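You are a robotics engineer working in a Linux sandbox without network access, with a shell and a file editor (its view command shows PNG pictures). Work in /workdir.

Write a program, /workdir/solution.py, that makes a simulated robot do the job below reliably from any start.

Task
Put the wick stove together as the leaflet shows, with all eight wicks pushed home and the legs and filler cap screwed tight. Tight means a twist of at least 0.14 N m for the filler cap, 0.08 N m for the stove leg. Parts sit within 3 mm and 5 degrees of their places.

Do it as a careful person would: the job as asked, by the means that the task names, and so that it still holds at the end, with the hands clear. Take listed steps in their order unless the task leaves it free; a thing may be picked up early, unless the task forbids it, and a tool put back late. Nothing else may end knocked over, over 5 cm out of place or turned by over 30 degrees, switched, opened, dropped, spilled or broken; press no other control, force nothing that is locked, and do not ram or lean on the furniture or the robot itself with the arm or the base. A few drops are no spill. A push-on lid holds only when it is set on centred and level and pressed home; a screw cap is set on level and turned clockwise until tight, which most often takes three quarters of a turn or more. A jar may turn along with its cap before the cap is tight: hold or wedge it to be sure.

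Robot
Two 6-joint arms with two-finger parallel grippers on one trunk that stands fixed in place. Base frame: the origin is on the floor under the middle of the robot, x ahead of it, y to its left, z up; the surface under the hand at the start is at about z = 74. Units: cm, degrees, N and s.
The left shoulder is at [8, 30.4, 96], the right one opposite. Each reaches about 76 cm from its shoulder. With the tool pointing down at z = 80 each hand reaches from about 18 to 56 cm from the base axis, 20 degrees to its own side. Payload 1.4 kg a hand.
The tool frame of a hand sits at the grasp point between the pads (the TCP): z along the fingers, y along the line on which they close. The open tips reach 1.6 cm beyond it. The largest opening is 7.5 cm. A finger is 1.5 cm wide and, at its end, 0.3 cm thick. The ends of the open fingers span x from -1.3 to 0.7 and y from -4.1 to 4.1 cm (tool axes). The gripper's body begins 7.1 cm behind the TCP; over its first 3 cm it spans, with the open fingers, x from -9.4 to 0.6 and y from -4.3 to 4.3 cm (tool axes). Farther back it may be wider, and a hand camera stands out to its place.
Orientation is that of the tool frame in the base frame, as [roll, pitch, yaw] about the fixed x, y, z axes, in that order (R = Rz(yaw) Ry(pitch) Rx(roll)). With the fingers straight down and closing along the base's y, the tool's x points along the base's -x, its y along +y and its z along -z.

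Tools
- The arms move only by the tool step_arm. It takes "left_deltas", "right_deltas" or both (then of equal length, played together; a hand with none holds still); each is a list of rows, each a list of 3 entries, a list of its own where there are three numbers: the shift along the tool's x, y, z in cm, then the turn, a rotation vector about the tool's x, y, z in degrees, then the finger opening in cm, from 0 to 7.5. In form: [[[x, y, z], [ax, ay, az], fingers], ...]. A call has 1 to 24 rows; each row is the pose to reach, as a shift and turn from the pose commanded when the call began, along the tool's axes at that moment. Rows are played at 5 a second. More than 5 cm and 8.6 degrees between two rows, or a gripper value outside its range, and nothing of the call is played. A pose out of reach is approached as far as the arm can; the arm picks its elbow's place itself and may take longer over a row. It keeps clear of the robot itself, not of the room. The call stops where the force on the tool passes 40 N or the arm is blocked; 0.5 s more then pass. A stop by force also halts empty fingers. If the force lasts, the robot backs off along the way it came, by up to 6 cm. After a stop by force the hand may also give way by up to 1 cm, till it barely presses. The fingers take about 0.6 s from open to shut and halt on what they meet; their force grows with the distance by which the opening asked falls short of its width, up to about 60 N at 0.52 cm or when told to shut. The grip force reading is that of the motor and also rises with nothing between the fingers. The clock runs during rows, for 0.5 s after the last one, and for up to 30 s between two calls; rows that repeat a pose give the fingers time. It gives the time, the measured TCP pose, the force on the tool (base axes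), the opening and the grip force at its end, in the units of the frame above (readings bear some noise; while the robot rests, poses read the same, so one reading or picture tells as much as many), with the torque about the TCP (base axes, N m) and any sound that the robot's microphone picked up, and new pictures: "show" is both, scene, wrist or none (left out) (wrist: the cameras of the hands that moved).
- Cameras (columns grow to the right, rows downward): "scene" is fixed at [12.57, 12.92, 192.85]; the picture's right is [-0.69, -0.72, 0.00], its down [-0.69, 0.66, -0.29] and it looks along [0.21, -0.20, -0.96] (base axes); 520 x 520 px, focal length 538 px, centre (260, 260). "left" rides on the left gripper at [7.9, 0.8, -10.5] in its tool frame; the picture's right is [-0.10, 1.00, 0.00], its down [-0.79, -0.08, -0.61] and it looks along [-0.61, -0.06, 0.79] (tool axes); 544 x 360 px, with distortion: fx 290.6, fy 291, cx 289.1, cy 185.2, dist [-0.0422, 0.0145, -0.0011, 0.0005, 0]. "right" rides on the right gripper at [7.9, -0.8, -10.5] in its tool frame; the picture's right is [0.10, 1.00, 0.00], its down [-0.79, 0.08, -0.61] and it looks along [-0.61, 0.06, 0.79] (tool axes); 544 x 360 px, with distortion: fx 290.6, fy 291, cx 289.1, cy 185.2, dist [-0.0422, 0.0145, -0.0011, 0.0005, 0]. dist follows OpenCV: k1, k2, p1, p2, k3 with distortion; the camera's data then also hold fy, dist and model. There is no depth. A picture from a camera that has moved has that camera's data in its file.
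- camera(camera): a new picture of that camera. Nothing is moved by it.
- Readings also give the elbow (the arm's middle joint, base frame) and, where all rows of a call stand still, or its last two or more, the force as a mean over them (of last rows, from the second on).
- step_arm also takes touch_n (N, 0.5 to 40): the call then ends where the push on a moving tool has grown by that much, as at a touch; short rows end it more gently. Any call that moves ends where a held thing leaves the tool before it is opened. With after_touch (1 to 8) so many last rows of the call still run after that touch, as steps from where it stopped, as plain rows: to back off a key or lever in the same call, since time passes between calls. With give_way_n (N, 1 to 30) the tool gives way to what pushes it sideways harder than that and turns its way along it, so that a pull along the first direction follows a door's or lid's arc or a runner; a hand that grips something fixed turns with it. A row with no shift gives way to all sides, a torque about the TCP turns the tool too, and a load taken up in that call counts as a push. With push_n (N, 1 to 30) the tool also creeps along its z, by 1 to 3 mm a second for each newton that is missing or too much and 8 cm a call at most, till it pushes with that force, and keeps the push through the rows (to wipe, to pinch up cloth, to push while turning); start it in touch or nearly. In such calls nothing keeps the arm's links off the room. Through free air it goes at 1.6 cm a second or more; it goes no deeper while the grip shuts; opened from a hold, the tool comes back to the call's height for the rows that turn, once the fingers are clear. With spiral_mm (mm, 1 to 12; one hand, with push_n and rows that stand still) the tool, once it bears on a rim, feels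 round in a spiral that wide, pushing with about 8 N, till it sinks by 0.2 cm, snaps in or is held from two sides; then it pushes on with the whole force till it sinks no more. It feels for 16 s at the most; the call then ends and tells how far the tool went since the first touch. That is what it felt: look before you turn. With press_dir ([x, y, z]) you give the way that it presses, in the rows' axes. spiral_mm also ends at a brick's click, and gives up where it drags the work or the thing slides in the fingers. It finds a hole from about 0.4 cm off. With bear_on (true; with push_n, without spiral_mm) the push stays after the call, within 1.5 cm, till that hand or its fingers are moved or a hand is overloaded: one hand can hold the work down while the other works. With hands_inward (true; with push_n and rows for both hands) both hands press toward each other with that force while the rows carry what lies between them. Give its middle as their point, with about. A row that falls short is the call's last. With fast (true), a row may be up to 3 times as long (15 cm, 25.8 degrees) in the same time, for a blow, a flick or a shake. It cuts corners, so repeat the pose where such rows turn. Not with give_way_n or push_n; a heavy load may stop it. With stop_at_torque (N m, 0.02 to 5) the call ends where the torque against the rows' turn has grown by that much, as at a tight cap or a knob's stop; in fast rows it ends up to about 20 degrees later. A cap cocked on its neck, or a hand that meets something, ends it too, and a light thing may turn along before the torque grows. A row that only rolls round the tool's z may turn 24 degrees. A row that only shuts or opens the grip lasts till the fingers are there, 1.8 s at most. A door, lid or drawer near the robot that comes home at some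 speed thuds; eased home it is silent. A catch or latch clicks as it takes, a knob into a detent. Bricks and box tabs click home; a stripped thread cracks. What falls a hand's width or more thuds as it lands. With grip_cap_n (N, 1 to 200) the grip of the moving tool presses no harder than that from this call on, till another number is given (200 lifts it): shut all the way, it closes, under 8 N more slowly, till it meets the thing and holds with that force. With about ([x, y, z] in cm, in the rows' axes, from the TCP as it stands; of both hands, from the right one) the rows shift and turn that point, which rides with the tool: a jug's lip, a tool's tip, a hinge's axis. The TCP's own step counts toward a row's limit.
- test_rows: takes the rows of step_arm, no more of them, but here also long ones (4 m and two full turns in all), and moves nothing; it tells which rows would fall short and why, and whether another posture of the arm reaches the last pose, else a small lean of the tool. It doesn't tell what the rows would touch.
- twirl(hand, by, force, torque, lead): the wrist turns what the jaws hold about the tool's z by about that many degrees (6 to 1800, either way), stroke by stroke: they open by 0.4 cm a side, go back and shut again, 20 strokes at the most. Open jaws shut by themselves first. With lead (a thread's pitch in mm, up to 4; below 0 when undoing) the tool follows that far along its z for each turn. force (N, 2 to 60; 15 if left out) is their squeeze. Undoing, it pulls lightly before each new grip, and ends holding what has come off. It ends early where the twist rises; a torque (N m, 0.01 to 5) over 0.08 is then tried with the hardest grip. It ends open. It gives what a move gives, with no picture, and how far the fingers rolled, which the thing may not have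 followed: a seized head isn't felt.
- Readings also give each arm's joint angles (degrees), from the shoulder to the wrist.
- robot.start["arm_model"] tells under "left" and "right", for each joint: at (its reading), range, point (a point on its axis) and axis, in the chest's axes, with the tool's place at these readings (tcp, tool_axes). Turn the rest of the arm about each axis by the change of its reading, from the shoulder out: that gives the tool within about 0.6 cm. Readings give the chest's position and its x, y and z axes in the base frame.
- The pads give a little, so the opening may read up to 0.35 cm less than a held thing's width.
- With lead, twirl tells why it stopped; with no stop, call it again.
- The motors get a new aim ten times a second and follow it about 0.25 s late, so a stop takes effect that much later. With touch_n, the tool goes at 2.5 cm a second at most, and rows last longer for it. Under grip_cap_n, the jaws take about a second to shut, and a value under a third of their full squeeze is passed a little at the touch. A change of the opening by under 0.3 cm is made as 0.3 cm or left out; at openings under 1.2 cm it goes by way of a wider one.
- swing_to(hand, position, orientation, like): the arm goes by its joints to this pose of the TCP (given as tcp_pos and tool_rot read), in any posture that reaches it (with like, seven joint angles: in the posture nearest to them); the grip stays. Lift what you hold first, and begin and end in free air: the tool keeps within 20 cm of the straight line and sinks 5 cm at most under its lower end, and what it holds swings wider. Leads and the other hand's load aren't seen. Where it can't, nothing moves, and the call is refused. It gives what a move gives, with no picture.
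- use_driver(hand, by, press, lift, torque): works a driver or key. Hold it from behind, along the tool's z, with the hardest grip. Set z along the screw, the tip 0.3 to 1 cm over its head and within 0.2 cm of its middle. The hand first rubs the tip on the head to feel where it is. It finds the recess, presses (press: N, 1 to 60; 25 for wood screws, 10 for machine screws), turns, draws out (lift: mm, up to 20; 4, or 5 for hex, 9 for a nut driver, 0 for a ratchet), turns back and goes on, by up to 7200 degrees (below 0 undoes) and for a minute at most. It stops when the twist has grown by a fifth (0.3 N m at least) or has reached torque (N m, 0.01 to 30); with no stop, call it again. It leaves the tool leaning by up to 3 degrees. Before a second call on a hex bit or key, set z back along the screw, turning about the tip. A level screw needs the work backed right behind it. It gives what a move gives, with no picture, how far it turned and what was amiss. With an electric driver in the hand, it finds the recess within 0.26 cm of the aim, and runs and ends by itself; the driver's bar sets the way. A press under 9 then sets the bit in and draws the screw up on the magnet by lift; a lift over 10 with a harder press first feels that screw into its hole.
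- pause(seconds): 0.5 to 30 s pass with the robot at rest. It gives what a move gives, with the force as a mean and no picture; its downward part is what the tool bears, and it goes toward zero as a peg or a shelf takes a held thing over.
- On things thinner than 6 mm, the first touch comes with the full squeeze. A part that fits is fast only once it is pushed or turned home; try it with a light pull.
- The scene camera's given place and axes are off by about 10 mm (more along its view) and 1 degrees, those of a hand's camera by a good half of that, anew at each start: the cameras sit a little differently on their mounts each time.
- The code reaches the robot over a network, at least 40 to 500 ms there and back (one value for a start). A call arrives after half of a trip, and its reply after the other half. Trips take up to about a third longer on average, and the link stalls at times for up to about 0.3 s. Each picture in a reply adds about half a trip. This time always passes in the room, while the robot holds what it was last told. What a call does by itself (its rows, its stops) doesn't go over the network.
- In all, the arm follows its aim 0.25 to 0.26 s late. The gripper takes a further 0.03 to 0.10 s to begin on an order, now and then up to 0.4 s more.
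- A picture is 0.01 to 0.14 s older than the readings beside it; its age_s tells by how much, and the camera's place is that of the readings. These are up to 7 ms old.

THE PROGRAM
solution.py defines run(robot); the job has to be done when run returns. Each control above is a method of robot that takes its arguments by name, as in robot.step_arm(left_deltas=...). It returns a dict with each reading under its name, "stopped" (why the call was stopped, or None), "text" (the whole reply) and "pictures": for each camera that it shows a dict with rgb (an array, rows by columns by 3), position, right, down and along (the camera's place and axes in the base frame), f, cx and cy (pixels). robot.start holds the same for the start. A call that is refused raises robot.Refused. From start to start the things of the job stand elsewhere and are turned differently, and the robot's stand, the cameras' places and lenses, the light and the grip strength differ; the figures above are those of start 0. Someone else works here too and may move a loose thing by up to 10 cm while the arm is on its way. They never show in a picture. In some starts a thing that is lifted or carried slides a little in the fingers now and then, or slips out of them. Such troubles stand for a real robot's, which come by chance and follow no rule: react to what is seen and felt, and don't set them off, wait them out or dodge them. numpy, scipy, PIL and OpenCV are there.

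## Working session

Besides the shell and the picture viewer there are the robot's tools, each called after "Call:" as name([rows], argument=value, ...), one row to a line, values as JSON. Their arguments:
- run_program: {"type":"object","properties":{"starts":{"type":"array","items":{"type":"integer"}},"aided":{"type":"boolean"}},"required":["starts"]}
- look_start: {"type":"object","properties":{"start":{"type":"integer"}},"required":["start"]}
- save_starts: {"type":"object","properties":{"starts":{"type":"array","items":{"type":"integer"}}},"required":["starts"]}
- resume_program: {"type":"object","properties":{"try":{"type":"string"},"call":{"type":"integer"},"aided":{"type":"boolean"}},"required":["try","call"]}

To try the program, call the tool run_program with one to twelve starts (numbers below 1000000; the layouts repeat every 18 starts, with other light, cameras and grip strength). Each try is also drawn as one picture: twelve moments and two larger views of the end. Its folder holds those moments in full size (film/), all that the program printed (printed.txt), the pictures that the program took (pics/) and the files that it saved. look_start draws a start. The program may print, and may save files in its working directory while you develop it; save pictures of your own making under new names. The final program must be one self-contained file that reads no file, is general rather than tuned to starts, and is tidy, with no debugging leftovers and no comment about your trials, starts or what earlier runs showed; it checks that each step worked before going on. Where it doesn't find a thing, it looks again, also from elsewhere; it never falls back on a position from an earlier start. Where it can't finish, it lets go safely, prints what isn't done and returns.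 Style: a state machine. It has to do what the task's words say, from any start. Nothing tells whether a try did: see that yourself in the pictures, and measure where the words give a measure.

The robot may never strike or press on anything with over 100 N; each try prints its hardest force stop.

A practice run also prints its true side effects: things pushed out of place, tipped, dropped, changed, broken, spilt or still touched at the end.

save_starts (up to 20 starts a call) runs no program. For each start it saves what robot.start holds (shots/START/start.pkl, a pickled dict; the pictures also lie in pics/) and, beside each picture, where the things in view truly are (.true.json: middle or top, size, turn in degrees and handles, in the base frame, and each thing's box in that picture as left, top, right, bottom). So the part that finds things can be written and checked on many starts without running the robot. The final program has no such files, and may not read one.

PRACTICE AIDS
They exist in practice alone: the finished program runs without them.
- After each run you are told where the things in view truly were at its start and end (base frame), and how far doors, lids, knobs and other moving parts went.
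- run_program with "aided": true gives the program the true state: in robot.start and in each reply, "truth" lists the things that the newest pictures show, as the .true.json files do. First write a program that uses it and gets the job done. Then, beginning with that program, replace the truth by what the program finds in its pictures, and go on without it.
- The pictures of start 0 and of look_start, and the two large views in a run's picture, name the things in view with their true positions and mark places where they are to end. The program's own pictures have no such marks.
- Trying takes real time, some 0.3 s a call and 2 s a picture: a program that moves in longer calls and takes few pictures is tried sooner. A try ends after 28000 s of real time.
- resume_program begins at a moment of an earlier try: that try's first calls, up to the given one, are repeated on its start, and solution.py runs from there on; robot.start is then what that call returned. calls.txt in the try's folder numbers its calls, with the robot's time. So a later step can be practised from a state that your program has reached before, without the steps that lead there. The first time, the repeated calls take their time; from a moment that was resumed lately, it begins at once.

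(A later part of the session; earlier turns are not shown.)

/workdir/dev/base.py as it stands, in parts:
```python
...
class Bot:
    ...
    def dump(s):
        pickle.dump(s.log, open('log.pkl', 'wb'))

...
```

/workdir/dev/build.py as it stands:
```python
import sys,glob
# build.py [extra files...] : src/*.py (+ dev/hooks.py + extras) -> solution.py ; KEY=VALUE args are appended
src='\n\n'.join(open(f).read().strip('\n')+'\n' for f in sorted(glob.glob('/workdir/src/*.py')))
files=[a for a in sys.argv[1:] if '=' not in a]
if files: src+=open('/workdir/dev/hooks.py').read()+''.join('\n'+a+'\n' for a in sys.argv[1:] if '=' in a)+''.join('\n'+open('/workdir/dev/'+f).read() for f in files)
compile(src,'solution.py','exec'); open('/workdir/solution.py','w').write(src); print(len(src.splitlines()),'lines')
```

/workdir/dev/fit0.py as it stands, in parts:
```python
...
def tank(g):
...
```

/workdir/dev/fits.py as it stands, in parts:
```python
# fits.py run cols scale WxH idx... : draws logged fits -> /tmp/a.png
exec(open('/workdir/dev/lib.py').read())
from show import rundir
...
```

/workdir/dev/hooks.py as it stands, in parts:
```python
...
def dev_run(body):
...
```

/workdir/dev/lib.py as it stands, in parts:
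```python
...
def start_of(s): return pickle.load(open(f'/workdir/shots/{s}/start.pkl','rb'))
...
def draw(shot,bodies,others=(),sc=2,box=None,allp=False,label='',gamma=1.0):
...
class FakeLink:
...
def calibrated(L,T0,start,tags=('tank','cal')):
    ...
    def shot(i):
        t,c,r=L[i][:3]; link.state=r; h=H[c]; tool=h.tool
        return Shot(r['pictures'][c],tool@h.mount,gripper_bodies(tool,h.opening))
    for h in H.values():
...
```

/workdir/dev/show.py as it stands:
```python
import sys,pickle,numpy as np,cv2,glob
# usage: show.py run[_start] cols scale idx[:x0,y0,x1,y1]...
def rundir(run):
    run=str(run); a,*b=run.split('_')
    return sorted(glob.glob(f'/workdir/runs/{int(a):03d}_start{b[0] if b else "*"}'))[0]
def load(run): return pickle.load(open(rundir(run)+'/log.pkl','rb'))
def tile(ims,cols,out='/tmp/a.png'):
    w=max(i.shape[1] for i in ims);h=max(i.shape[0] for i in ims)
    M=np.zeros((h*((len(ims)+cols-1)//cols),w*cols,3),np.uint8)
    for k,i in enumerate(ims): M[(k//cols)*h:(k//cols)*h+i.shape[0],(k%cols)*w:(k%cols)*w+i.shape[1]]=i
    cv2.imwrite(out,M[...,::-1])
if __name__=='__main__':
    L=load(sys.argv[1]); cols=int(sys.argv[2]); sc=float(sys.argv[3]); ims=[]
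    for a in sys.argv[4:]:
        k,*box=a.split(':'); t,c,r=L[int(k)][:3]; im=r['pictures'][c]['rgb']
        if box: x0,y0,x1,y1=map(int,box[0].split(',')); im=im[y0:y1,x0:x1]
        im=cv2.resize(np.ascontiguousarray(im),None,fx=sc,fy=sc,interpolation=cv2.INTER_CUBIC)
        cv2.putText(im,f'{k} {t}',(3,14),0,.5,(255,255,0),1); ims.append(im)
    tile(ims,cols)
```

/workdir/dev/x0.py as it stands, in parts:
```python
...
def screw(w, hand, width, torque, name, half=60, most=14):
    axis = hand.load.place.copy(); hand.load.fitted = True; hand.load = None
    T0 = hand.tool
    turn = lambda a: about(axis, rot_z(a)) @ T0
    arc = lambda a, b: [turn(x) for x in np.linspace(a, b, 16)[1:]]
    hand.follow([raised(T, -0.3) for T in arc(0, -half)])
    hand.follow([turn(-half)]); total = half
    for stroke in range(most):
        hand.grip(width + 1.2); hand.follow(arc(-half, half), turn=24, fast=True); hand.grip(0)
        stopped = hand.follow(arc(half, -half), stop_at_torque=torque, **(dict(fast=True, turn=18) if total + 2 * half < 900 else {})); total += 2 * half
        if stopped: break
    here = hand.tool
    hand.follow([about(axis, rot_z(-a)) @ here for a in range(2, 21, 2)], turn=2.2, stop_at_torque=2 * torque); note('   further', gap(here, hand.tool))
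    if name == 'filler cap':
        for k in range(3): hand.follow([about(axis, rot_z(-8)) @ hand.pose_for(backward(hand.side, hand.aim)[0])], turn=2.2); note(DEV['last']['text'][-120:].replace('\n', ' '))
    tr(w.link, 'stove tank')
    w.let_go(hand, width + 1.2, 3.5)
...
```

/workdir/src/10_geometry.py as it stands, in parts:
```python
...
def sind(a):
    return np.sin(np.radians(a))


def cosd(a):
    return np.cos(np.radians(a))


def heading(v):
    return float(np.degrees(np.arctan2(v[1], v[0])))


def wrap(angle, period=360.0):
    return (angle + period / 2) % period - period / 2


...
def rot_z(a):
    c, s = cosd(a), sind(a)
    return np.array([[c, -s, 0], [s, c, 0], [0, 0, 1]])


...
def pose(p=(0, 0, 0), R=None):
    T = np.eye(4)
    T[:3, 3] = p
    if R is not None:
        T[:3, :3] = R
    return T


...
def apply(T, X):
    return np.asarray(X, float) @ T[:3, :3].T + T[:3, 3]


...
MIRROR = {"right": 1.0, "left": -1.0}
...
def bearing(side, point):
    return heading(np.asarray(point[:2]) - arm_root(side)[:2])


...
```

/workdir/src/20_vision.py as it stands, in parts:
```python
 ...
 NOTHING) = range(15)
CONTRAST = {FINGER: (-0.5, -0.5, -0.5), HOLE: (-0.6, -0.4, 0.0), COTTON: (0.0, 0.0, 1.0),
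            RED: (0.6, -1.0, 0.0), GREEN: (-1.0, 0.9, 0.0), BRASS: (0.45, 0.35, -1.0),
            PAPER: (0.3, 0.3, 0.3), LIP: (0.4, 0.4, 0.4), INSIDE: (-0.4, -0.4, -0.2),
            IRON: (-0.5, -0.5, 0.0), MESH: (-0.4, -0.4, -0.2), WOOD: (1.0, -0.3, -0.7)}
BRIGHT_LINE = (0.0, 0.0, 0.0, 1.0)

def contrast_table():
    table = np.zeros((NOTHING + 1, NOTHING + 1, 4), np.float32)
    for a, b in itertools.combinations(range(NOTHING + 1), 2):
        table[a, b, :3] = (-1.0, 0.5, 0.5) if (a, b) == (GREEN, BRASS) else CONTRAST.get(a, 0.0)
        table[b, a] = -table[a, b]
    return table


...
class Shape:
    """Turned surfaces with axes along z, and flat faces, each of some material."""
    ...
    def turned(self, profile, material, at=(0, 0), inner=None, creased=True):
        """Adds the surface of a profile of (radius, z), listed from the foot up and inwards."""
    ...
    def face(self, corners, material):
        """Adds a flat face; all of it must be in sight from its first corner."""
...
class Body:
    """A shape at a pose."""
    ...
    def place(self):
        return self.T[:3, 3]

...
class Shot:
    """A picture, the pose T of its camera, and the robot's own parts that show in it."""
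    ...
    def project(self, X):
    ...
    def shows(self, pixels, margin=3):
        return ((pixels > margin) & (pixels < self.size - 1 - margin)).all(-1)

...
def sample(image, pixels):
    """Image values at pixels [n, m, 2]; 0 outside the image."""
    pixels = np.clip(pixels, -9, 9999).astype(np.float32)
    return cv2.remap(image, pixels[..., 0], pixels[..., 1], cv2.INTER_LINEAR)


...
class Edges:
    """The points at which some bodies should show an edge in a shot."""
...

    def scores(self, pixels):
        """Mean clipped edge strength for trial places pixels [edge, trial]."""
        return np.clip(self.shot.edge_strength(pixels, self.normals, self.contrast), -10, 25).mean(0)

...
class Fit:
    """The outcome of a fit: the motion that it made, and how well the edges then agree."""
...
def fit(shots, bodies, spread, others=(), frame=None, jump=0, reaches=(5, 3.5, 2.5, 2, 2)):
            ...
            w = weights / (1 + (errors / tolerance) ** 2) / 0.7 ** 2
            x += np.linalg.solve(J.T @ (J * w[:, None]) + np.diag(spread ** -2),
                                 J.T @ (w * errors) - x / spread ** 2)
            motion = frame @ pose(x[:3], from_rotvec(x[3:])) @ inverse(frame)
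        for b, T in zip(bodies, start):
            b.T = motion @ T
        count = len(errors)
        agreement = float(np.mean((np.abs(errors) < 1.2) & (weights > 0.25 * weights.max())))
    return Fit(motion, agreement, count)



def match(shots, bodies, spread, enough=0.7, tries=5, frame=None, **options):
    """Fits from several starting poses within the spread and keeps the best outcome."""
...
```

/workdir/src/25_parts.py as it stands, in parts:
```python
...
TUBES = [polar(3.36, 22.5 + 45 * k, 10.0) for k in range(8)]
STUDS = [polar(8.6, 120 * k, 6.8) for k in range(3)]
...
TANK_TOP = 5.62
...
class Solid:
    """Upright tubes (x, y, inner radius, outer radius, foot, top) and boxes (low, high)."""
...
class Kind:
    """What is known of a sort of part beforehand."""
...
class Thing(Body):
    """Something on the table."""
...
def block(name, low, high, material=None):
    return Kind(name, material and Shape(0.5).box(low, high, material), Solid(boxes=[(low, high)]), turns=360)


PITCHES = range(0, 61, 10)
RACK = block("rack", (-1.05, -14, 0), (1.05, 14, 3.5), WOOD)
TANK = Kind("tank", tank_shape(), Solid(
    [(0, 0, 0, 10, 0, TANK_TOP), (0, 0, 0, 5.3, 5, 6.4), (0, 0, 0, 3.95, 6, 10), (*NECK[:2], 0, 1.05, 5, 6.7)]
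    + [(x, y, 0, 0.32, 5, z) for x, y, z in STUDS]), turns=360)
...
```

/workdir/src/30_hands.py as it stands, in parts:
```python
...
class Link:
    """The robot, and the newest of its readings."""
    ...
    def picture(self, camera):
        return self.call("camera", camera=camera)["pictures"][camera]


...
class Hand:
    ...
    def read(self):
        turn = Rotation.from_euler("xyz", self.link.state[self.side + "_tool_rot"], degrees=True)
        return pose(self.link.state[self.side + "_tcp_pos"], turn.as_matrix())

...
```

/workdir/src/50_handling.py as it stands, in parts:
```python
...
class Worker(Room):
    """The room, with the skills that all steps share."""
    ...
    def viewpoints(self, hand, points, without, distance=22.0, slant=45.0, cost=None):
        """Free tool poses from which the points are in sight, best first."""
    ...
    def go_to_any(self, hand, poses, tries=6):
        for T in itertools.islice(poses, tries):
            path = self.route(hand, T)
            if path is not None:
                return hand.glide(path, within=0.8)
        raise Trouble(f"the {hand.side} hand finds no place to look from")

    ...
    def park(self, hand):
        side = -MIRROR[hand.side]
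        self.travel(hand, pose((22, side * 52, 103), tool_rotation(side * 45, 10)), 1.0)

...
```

View /tmp/a.png

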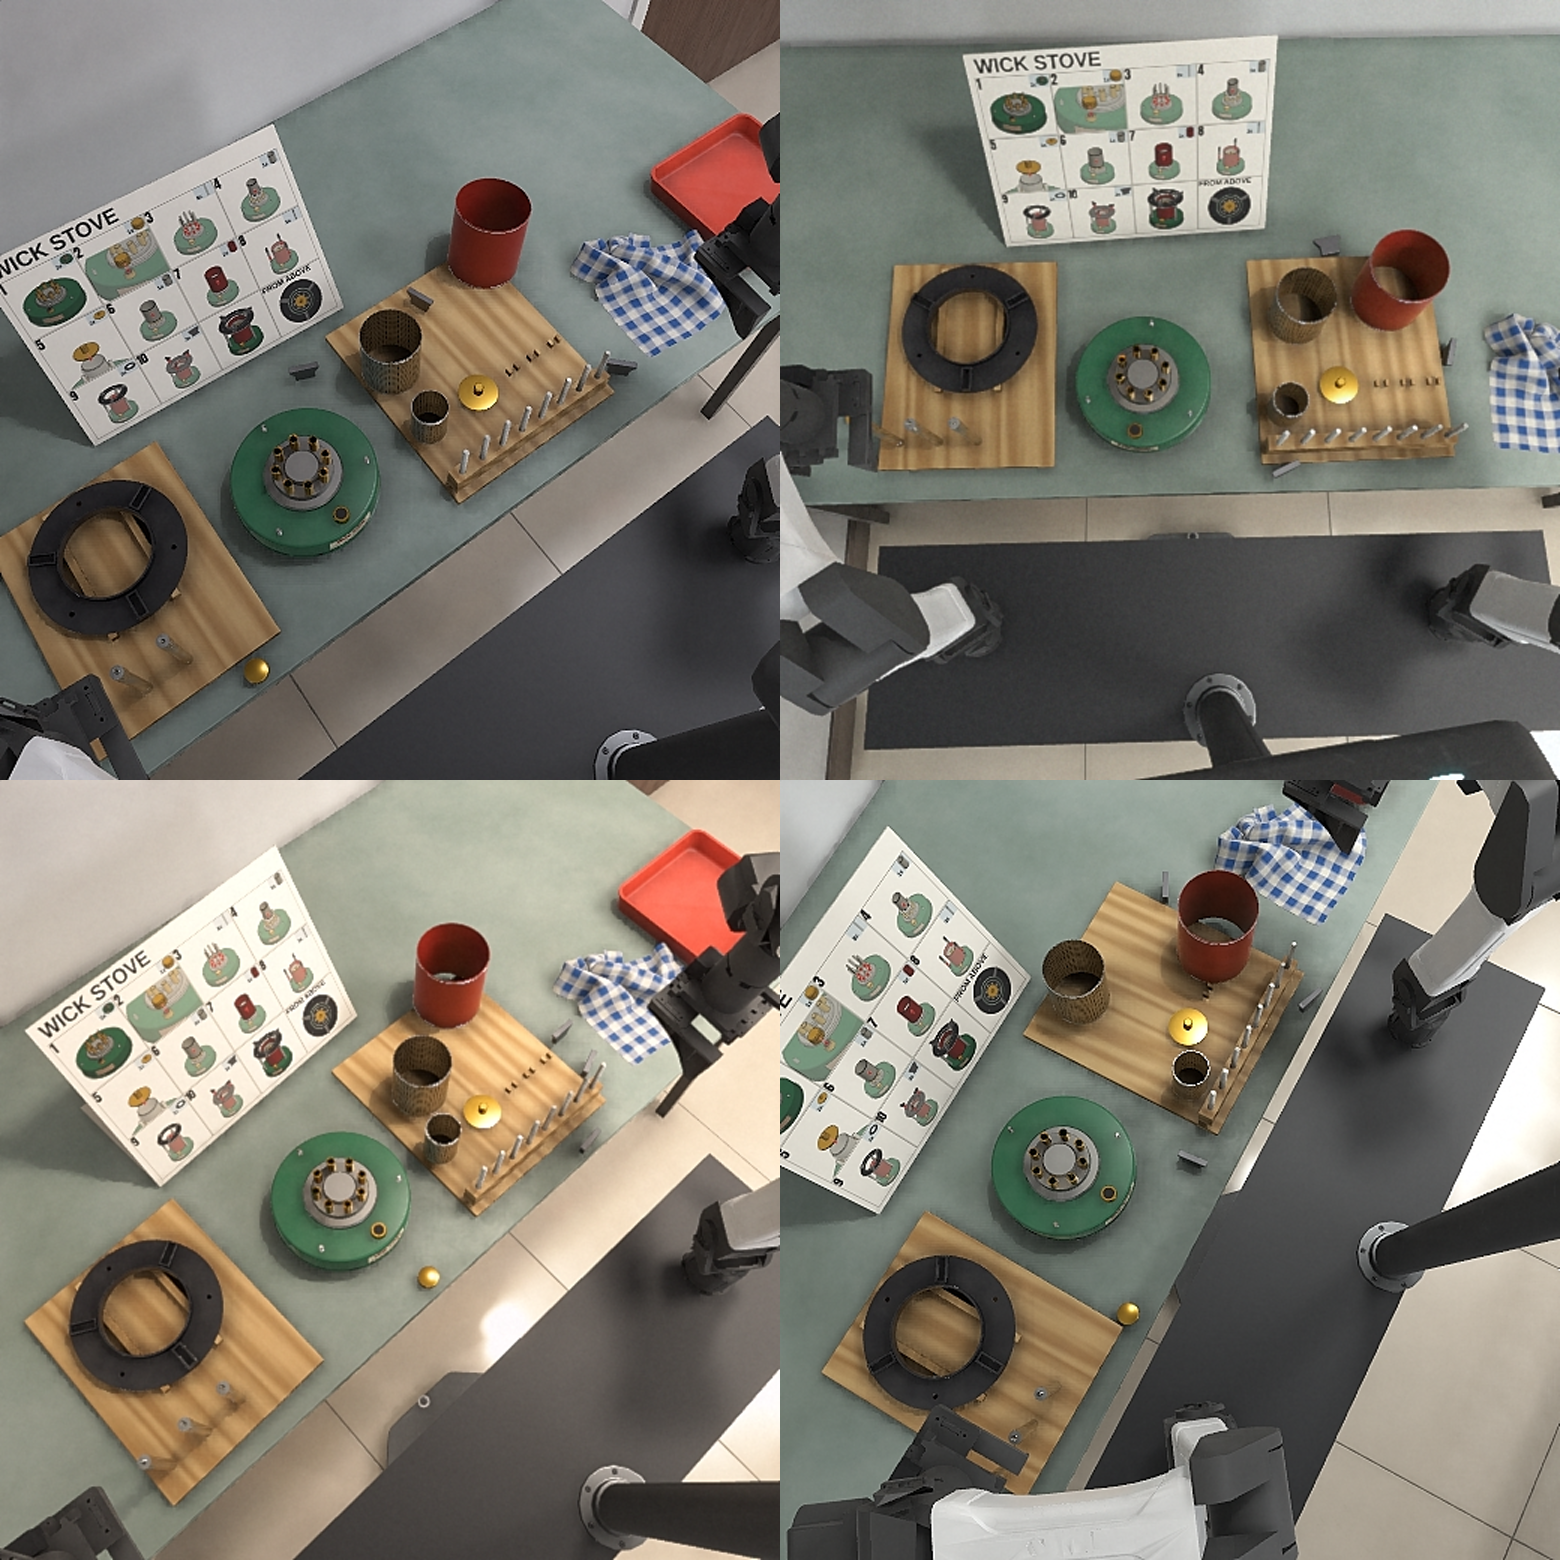

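```bash
cd /workdir
cat > /tmp/t1.py <<'E'
exec(open('/workdir/dev/lib.py').read())
def ortho(shot,z,x0,x1,y0,y1,res=.2):
    xs=np.arange(x1,x0,-res); ys=np.arange(y1,y0,-res); X=np.stack([*np.meshgrid(xs,ys,indexing='ij'),np.full((len(xs),len(ys)),z)],-1)
    return sample(shot.rgb,shot.project(X))
ims=[]
for s in (0,3,5,8,11,12,13,17):
    st=start_of(s); T=json.load(open(glob.glob(f'/workdir/shots/{s}/pics/*scene.true.json')[0])); T=T if isinstance(T,list) else T.get('things',T)
    t=[t for t in T if t['name']=='stove tank'][0]; c=t['centre']
    im=ortho(Shot(st['pictures']['scene']),74.7,c[0]-28,c[0]+32,c[1]-62,c[1]+55,.15).astype(np.uint8).copy()
    cv2.putText(im,f'{s} {c[0]},{c[1]} yaw {t["yaw"]+90}',(3,14),0,.5,(255,255,0),1); ims.append(im)
tile(ims,2)
E
python3 /tmp/t1.py
```

```text
(no output)
```

View /tmp/a.png

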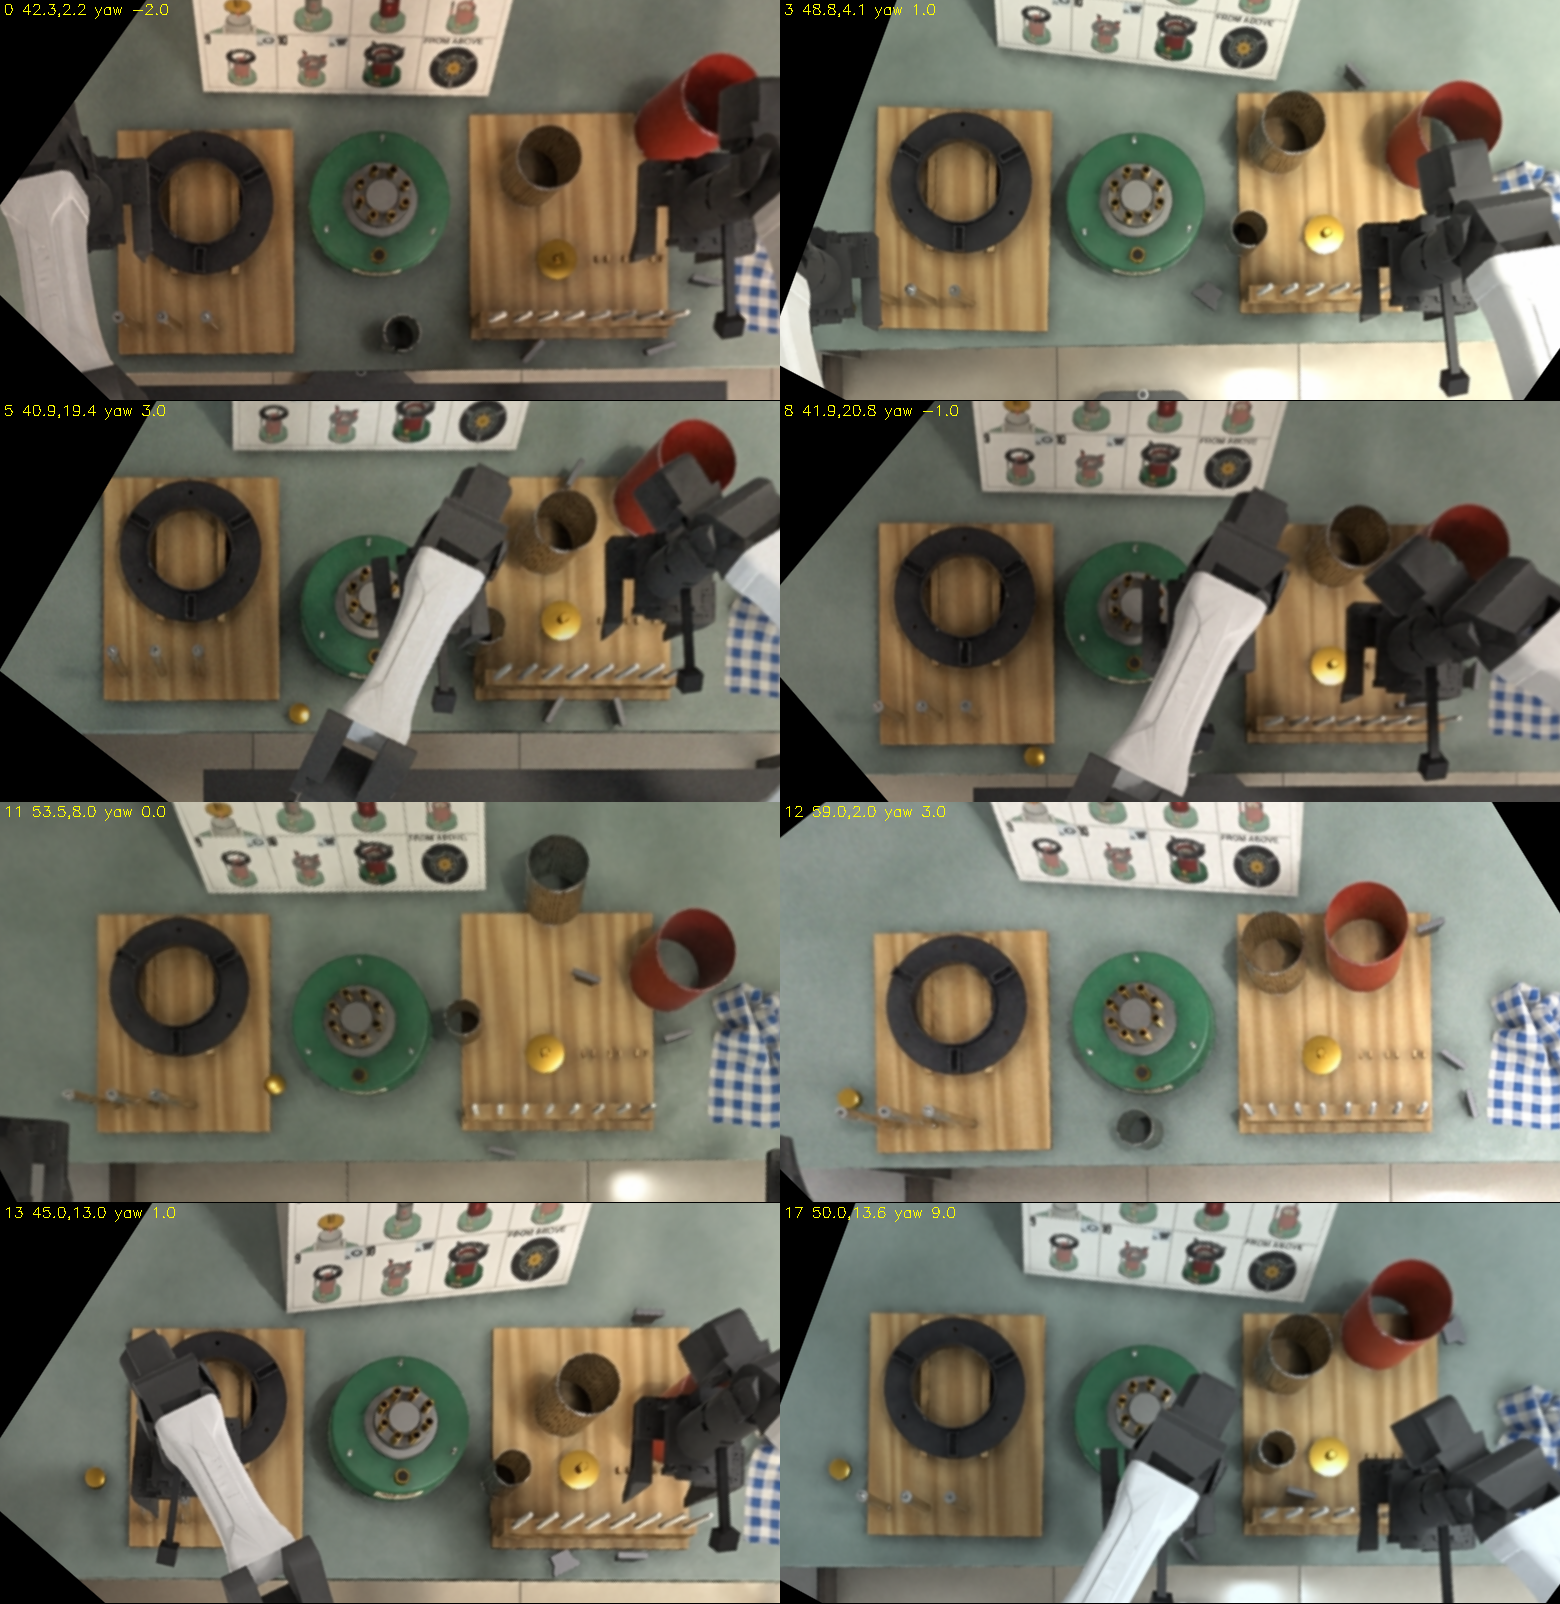

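```bash
cd /workdir && python3 - <<'E'
import re
p='src/20_vision.py'; s=open(p).read()
s=s.replace('''CONTRAST = {FINGER: (-0.5, -0.5, -0.5), HOLE: (-0.6, -0.4, 0.0), COTTON: (0.0, 0.0, 1.0),
            RED: (0.6, -1.0, 0.0), GREEN: (-1.0, 0.9, 0.0), BRASS: (0.45, 0.35, -1.0),
            PAPER: (0.3, 0.3, 0.3), LIP: (0.4, 0.4, 0.4), INSIDE: (-0.4, -0.4, -0.2),
            IRON: (-0.5, -0.5, 0.0), MESH: (-0.4, -0.4, -0.2), WOOD: (1.0, -0.3, -0.7)}
''','''CONTRAST = {FINGER: (-0.5, -0.5, -0.5), HOLE: (-0.6, -0.4, 0.0), RED: (0.6, -1.0, 0.0),
            GREEN: (-1.0, 0.9, 0.0), BRASS: (0.45, 0.35, -1.0), PAPER: (0.3, 0.3, 0.3),
            LIP: (0.4, 0.4, 0.4), INSIDE: (-0.4, -0.4, -0.2), IRON: (-0.5, -0.5, 0.0),
            MESH: (-0.4, -0.4, -0.2), WOOD: (1.0, -0.3, -0.7),
            (GREEN, BRASS): (-1.0, 0.5, 0.5), (COTTON, WOOD): (-1.1, -0.2, 1.5),
            (COTTON, GREEN): (1.0, -0.9, 0.3), (COTTON, BRASS): (-0.45, -0.35, 1.0)}
''')
s=s.replace("table[a, b, :3] = (-1.0, 0.5, 0.5) if (a, b) == (GREEN, BRASS) else CONTRAST.get(a, 0.0)","table[a, b, :3] = CONTRAST.get((a, b), CONTRAST.get(a, 0.0))")
s=s.replace("    return Fit(motion, agreement, count)\n\n\n\n","    return Fit(motion, agreement, count)\n\n\n")
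s+='''

SCAN_STEP, SCAN_TILE = 0.3, 24


def scan(shot, shape, R, places, others=(), points=48):
    """How well a shot shows a shape, turned by R, at each of a grid of places; NaN out of sight."""
    scores = np.full(places.shape[:2], np.nan, np.float32)
    for i, j in itertools.product(*(range(0, n, SCAN_TILE) for n in places.shape[:2])):
        tile = places[i:i + SCAN_TILE, j:j + SCAN_TILE]
        anchor = tile[len(tile) // 2, tile.shape[1] // 2]
        if not shot.shows(shot.project(anchor), -40):
            continue
        edges = Edges(shot, [Body(shape, pose(anchor, R))], others).thinned(points)
        if len(edges) >= 10:
            pixels = shot.project(edges.X[:, None] + (tile.reshape(-1, 3) - anchor))
            seen = shot.shows(pixels).mean(0) > 0.8
            scores[i:i + SCAN_TILE, j:j + SCAN_TILE] = np.where(seen, edges.scores(pixels), np.nan).reshape(tile.shape[:2])
    return scores


def grid(low, high, z):
    x, y = (np.arange(a, b, SCAN_STEP) for a, b in zip(low[:2], high[:2]))
    return np.stack(np.meshgrid(x, y, [z], indexing="ij"), -1)[:, :, 0]
'''
s=s.replace('''    def scores(self, pixels):''','''    def thinned(self, count):
        keep = np.unique(np.linspace(0, len(self) - 1, min(count, len(self))).astype(int))
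        self.X, self.normals, self.contrast = self.X[keep], self.normals[keep], self.contrast[keep]
        return self

    def scores(self, pixels):''')
open(p,'w').write(s)
p='src/25_parts.py'; s=open(p).read()
s=s.replace('''PITCHES = range(0, 61, 10)
''','''def leaflet_kind(half=21.0, length=31.5, lean=20.0):
    back, top = length * sind(lean), length * cosd(lean)
    shape = Shape(1.0).face([(0, -half, 0), (0, half, 0), (back, half, top), (back, -half, top)], PAPER)
    steps = [((back * k / 6, -half, 0), (2 * back, half, top * (k + 1) / 6)) for k in range(6)]
    return Kind("leaflet", shape, Solid(boxes=steps), turns=360)


PITCHES = range(0, 61, 10)
LEAFLET = leaflet_kind()
WICK_BOARD = block("board of the wicks", (-16.5, -14.5, 0), (16.5, 14.5, 1), WOOD)
RING_BOARD = block("board of the ring", (-16.5, -13, 0), (16.5, 13, 1), WOOD)
''')
open(p,'w').write(s)
E
cat > /tmp/t2.py <<'E'
exec(open('/workdir/dev/lib.py').read())
def tr(s):
    T=json.load(open(glob.glob(f'/workdir/shots/{s}/pics/*scene.true.json')[0])); return T if isinstance(T,list) else T.get('things',T)
ims=[]
for s in range(18):
    st=start_of(s); shot=Shot(st['pictures']['scene']); t=[t for t in tr(s) if t['name']=='stove tank'][0]; t0=time.time(); out=[]; B=[]
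    def best(kind,lo,hi,yaws,spread):
        G=grid(lo,hi,74); S=np.stack([scan(shot,kind.shape,rot_z(a),G) for a in yaws]); k=np.unravel_index(np.nanargmax(S),S.shape)
        b=Body(kind.shape,pose(G[k[1:]],rot_z(yaws[k[0]]))); F=match([shot],[b],spread,.7,2); B.append(b)
        out.append(f'{kind.name[-6:]} {S[k]:.0f} a{F.agreement:.2f} {b.place-(B[0].place if len(B)>1 else (*t["centre"][:2],74))} {heading(b.T[:3,0]):.0f}'); return b
    c=best(TANK,(25,-25),(70,40),[0],[1,1,.01,.01,.01,10]).place
    best(LEAFLET,c+(10,-15,0),c+(35,15,0),[-9,-6,-3,0,3,6,9],[1,1,.01,.01,.01,3])
    best(WICK_BOARD,c+(-12,-40,0),c+(12,-18,0),[0],[1,1,1,.01,.01,3]); best(RING_BOARD,c+(-12,18,0),c+(12,40,0),[0],[1,1,1,.01,.01,3])
    print(s,'%.1fs'%(time.time()-t0),' | '.join(out))
    if s in (0,3,5,8,11,12): ims.append(draw(shot,B,sc=1,allp=True))
tile(ims,3)
E
python3 /tmp/t2.py
```

```text
0 1.7s tank 12 a0.93 [ 0.73 -1.39  0.  ] -2 | eaflet 15 a0.62 [17.53  4.81 -0.  ] -1 |  wicks 11 a0.83 [ -3.07 -28.19   1.91] 0 | e ring 12 a0.90 [-5.27 25.39  1.46] 0
1 1.6s tank 7 a0.88 [-0.57 -0.54 -0.  ] 5 | eaflet 11 a0.49 [21.97 -0.58  0.  ] -3 |  wicks 8 a0.80 [  2.59 -30.5   -2.39] -0 | e ring 12 a0.72 [ 3.11 26.32 -2.69] -0
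2 1.6s tank 6 a0.97 [ 0.13 -0.52  0.  ] -10 | eaflet 13 a0.54 [25.92  0.68 -0.  ] 2 |  wicks 11 a0.70 [  4.01 -31.68   0.59] 0 | e ring 14 a0.92 [ 4.84 26.65  1.  ] -1
3 1.8s tank 12 a0.96 [ 0.66  1.84 -0.  ] 2 | eaflet 10 a0.48 [22.23 -0.24 -0.  ] -7 |  wicks 9 a0.67 [  1.21 -30.22  -0.58] 1 | e ring 14 a0.86 [-1.52 25.77  0.12] -1
4 1.6s tank 3 a0.31 [-0.43 -0.75  0.  ] 4 | eaflet 13 a0.53 [16.66 -1.01 -0.  ] 1 |  wicks 8 a0.61 [ -2.15 -29.54   0.93] 0 | e ring 14 a0.97 [-4.23 28.56  0.21] -1
5 1.6s tank 6 a0.62 [ 0.32 -0.01  0.  ] 4 | eaflet 14 a0.59 [24.69 -0.89 -0.  ] 0 |  wicks 6 a0.41 [  3.48 -20.95   0.54] -0 | e ring 15 a1.00 [ 3.21 26.3   1.2 ] 0
6 1.6s tank 4 a0.23 [ 3.81 29.22  0.  ] 0 | eaflet 9 a0.33 [18.45 -6.44 -0.  ] -1 |  wicks 3 a0.22 [ -2.37 -39.77  -1.21] -0 | e ring 6 a0.34 [-4.13 18.05 -0.36] 0
7 1.6s tank 4 a0.15 [ 20.01 -16.26   0.  ] 4 | eaflet 4 a0.22 [10.08  3.61 -0.  ] -9 |  wicks 4 a0.20 [-10.79 -23.82   0.32] -1 | e ring 2 a0.14 [-8.92 26.51 -0.02] 0
8 1.6s tank 7 a0.61 [-0.5  2.2 -0. ] -1 | eaflet 11 a0.51 [19.75  1.26  0.  ] 2 |  wicks 5 a0.37 [ -2.06 -30.15  -1.22] 0 | e ring 16 a0.99 [-2.39 24.84  0.12] 0
9 1.7s tank 10 a0.76 [ 2.55 -0.41  0.  ] 1 | eaflet 13 a0.58 [22.71 -2.51 -0.  ] 4 |  wicks 11 a0.73 [  1.31 -27.97   1.06] -1 | e ring 10 a0.99 [ 0.44 30.53  1.65] 2
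10 1.7s tank 6 a0.68 [0.98 0.88 0.  ] -5 | eaflet 14 a0.59 [20.6  -2.49 -0.  ] -0 |  wicks 10 a0.74 [ -0.09 -29.63   0.46] 1 | e ring 15 a0.98 [-1.55 28.1   0.35] -1
11 1.8s tank 12 a0.97 [-1.93  0.16 -0.  ] 0 | eaflet 13 a0.56 [22.7   2.96  0.  ] 1 |  wicks 11 a0.81 [  1.35 -28.79  -1.55] 0 | e ring 15 a0.98 [ 1.14 27.99 -1.55] 0
12 1.6s tank 11 a0.97 [-1.81 -0.22 -0.  ] 4 | eaflet 11 a0.53 [21.17 -1.87  0.  ] -3 |  wicks 12 a0.88 [  0.84 -27.91  -0.48] 1 | e ring 15 a0.99 [-1.86 28.4  -0.96] 1
13 1.8s tank 13 a0.96 [-2.54 -3.92 -0.  ] 1 | eaflet 11 a0.44 [20.44 -4.32 -0.  ] 6 |  wicks 13 a0.76 [ -0.66 -29.56  -0.1 ] -0 | e ring 12 a0.82 [-0.45 26.48 -0.69] -1
14 1.6s tank 12 a0.97 [0.79 1.11 0.  ] 1 | eaflet 11 a0.57 [18.77 -3.49 -0.  ] 1 |  wicks 9 a0.61 [ -1.32 -30.95   0.41] -1 | e ring 5 a0.68 [-3.09 27.92  0.72] -3
15 1.7s tank 12 a0.95 [ 2.41 -0.03 -0.  ] -1 | eaflet 13 a0.59 [24.01  3.56 -0.  ] -1 |  wicks 9 a0.62 [  5.32 -28.72  -0.24] 1 | e ring 7 a0.79 [ 3.96 28.02 -0.65] 5
16 1.6s tank 5 a0.28 [ 6.57 24.91  0.  ] 1 | eaflet 9 a0.52 [ 16.51 -14.98  -0.  ] -2 |  wicks 3 a0.23 [ -4.51 -39.95  -1.17] -1 | e ring 3 a0.20 [-3.99 17.71 -0.25] -1
17 1.6s tank 4 a0.59 [-0.65  0.83  0.  ] 9 | eaflet 12 a0.49 [20.26 -3.46 -0.  ] -6 |  wicks 9 a0.67 [ -0.53 -29.76   0.2 ] 0 | e ring 15 a1.00 [-0.7  27.69  0.48] -1
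```

View /tmp/a.png

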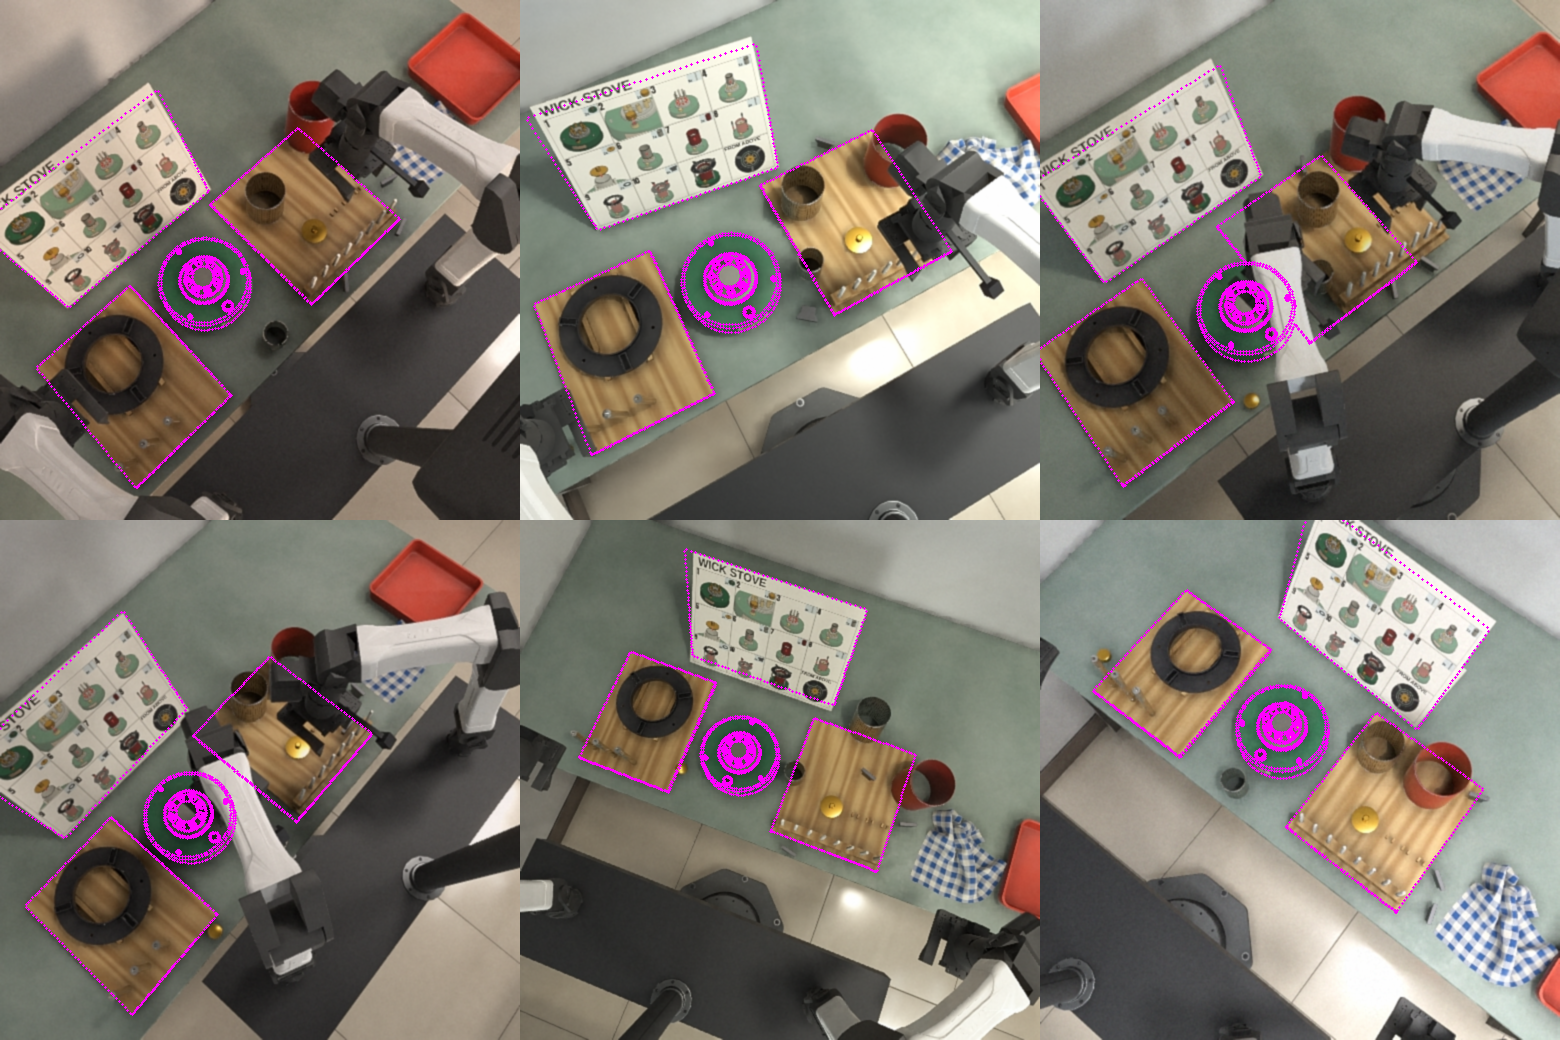

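```bash
cd /workdir && cat > /tmp/t3.py <<'E'
exec(open('/workdir/dev/lib.py').read())
shots=[]
for s in (0,1,2,3,5,8,9,10,11,12,13,14,15,17):
    st=start_of(s); shot=Shot(st['pictures']['scene'])
    T=json.load(open(glob.glob(f'/workdir/shots/{s}/pics/*scene.true.json')[0])); T=T if isinstance(T,list) else T.get('things',T); c=np.array([t for t in T if t['name']=='stove tank'][0]['centre'])
    shots.append((shot,c))
for length,lean in itertools.product((33,34.5,36),(15,20,25)):
    K=leaflet_kind(21,length,lean); A=[]
    for shot,c in shots[::2]:
        G=grid(c+(12,-10,0),c+(30,10,0),74); yaws=[-7,-3.5,0,3.5,7]; S=np.stack([scan(shot,K.shape,rot_z(a),G) for a in yaws]); k=np.unravel_index(np.nanargmax(S),S.shape)
        b=Body(K.shape,pose(G[k[1:]],rot_z(yaws[k[0]]))); A.append(match([shot],[b],[1,1,1.5,.5,.5,3],.9,2).agreement)
    print(length,lean,np.round(A,2),np.mean(A).round(2))
E
python3 /tmp/t3.py
```

```text
33 15 [0.48 0.77 0.63 0.78 0.64 0.43 0.58] 0.62
33 20 [0.84 0.79 0.85 0.84 0.82 0.77 0.86] 0.83
33 25 [0.86 0.68 0.87 0.7  0.86 0.87 0.71] 0.79
34.5 15 [0.74 0.7  0.78 0.8  0.74 0.64 0.81] 0.74
34.5 20 [0.78 0.71 0.82 0.56 0.81 0.8  0.59] 0.72
34.5 25 [0.74 0.66 0.72 0.69 0.61 0.58 0.69] 0.67
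36 15 [0.72 0.66 0.79 0.8  0.79 0.66 0.8 ] 0.74
36 20 [0.56 0.55 0.57 0.55 0.55 0.78 0.57] 0.59
36 25 [0.74 0.75 0.72 0.68 0.6  0.59 0.68] 0.68
```

```bash
cd /workdir && python3 - <<'E'
p='src/25_parts.py'; s=open(p).read()
s=s.replace("length=31.5, lean=20.0","length=33.0, lean=22.0")
s=s.replace('''RACK = block(''','''UNSEEN = block("things not yet seen", (-28, -70, 0), (22, 70, 15))
RACK = block(''')
open(p,'w').write(s)
E
cat > dev/x3.py <<'E'
# survey data collection
TANK_PLAIN = Shape(0.35).turned([(10.07, 0.54), (9.92, 5.26), (9.35, TANK_TOP), (0, TANK_TOP)], GREEN).turned([(5.28, TANK_TOP), (5.28, 6.25), (0, 6.4)], STEEL)
def overview(w):
    shot = Shot(w.link.picture('scene'))
    def best(kind, shape, lo, hi, yaws, spread):
        G = grid(lo, hi, 74); S = np.stack([scan(shot, shape, rot_z(a), G) for a in yaws]); k = np.unravel_index(np.nanargmax(S), S.shape)
        t = Thing(kind, pose(G[k[1:]], rot_z(yaws[k[0]]))); match([shot], [t], spread, .7, 3); w.things.append(t); return t
    w.tank = best(TANK, TANK_PLAIN, (25, -25), (70, 40), [0], [.5, .5, .01, .01, .01, 12]); w.tank.fitted = True; c = w.tank.place
    best(LEAFLET, LEAFLET.shape, c + (10, -15, 0), c + (35, 15, 0), range(-9, 10, 3), [1, 1, .01, .01, .01, 3])
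    boards = [best(k, k.shape, c + (-12, y - 11, 0), c + (12, y + 11, 0), [0], [1, 1, .01, .01, .01, 3]) for k, y in ((RING_BOARD, 28), (WICK_BOARD, -29))]
    w.things.append(Thing(UNSEEN, pose(c)))
    return shot, boards
def tour(w, boards):
    looks = []
    for hand, board in zip(w.hands, boards):
        out = -MIRROR[hand.side]
        stations = [(apply(w.tank.T, [*TUBES, *STUDS]), turn * out, slant, distance) for turn, slant, distance in ((-45, 35, 24), (-30, 60, 24), (0, 35, 28), (30, 60, 24), (45, 35, 24))]
        stations += [(board.place[None] + (dx, dy * out, 4), turn * out, slant, distance) for dx, dy, turn, slant, distance in ((8, -4, -25, 35, 32), (-10, 0, 0, 24, 30), (4, 12, 30, 35, 32))]
        for points, turn, slant, distance in stations:
            yaw = bearing(hand.side, points.mean(0)) + turn
            w.go_to_any(hand, w.viewpoints(hand, points, [w.tank], distance, slant, lambda T: (wrap(heading(-T[:3, 0] + T[:3, 2]) - yaw) / 15) ** 2))
            shot = hand.shot(); looks.append((hand.side, hand.read, shot.call, w.link.state['truth']))
        w.park(hand)
    return looks
def survey_data(robot):
    link = Link(robot); w = Worker(link)
    for hand in w.hands: w.park(hand)
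    shot, boards = overview(w); t0 = link.state['truth']
    looks = tour(w, boards)
    pickle.dump(dict(looks=looks, scene=shot.call, truth=t0, things=[(t.kind.name, t.T) for t in w.things], start={k: v for k, v in robot.start.items()}, state={k: v for k, v in link.state.items() if k != 'pictures'}), open('survey.pkl', 'wb'))
run = dev_run(survey_data)
E
python3 dev/build.py x3.py
```

```text
1419 lines
```

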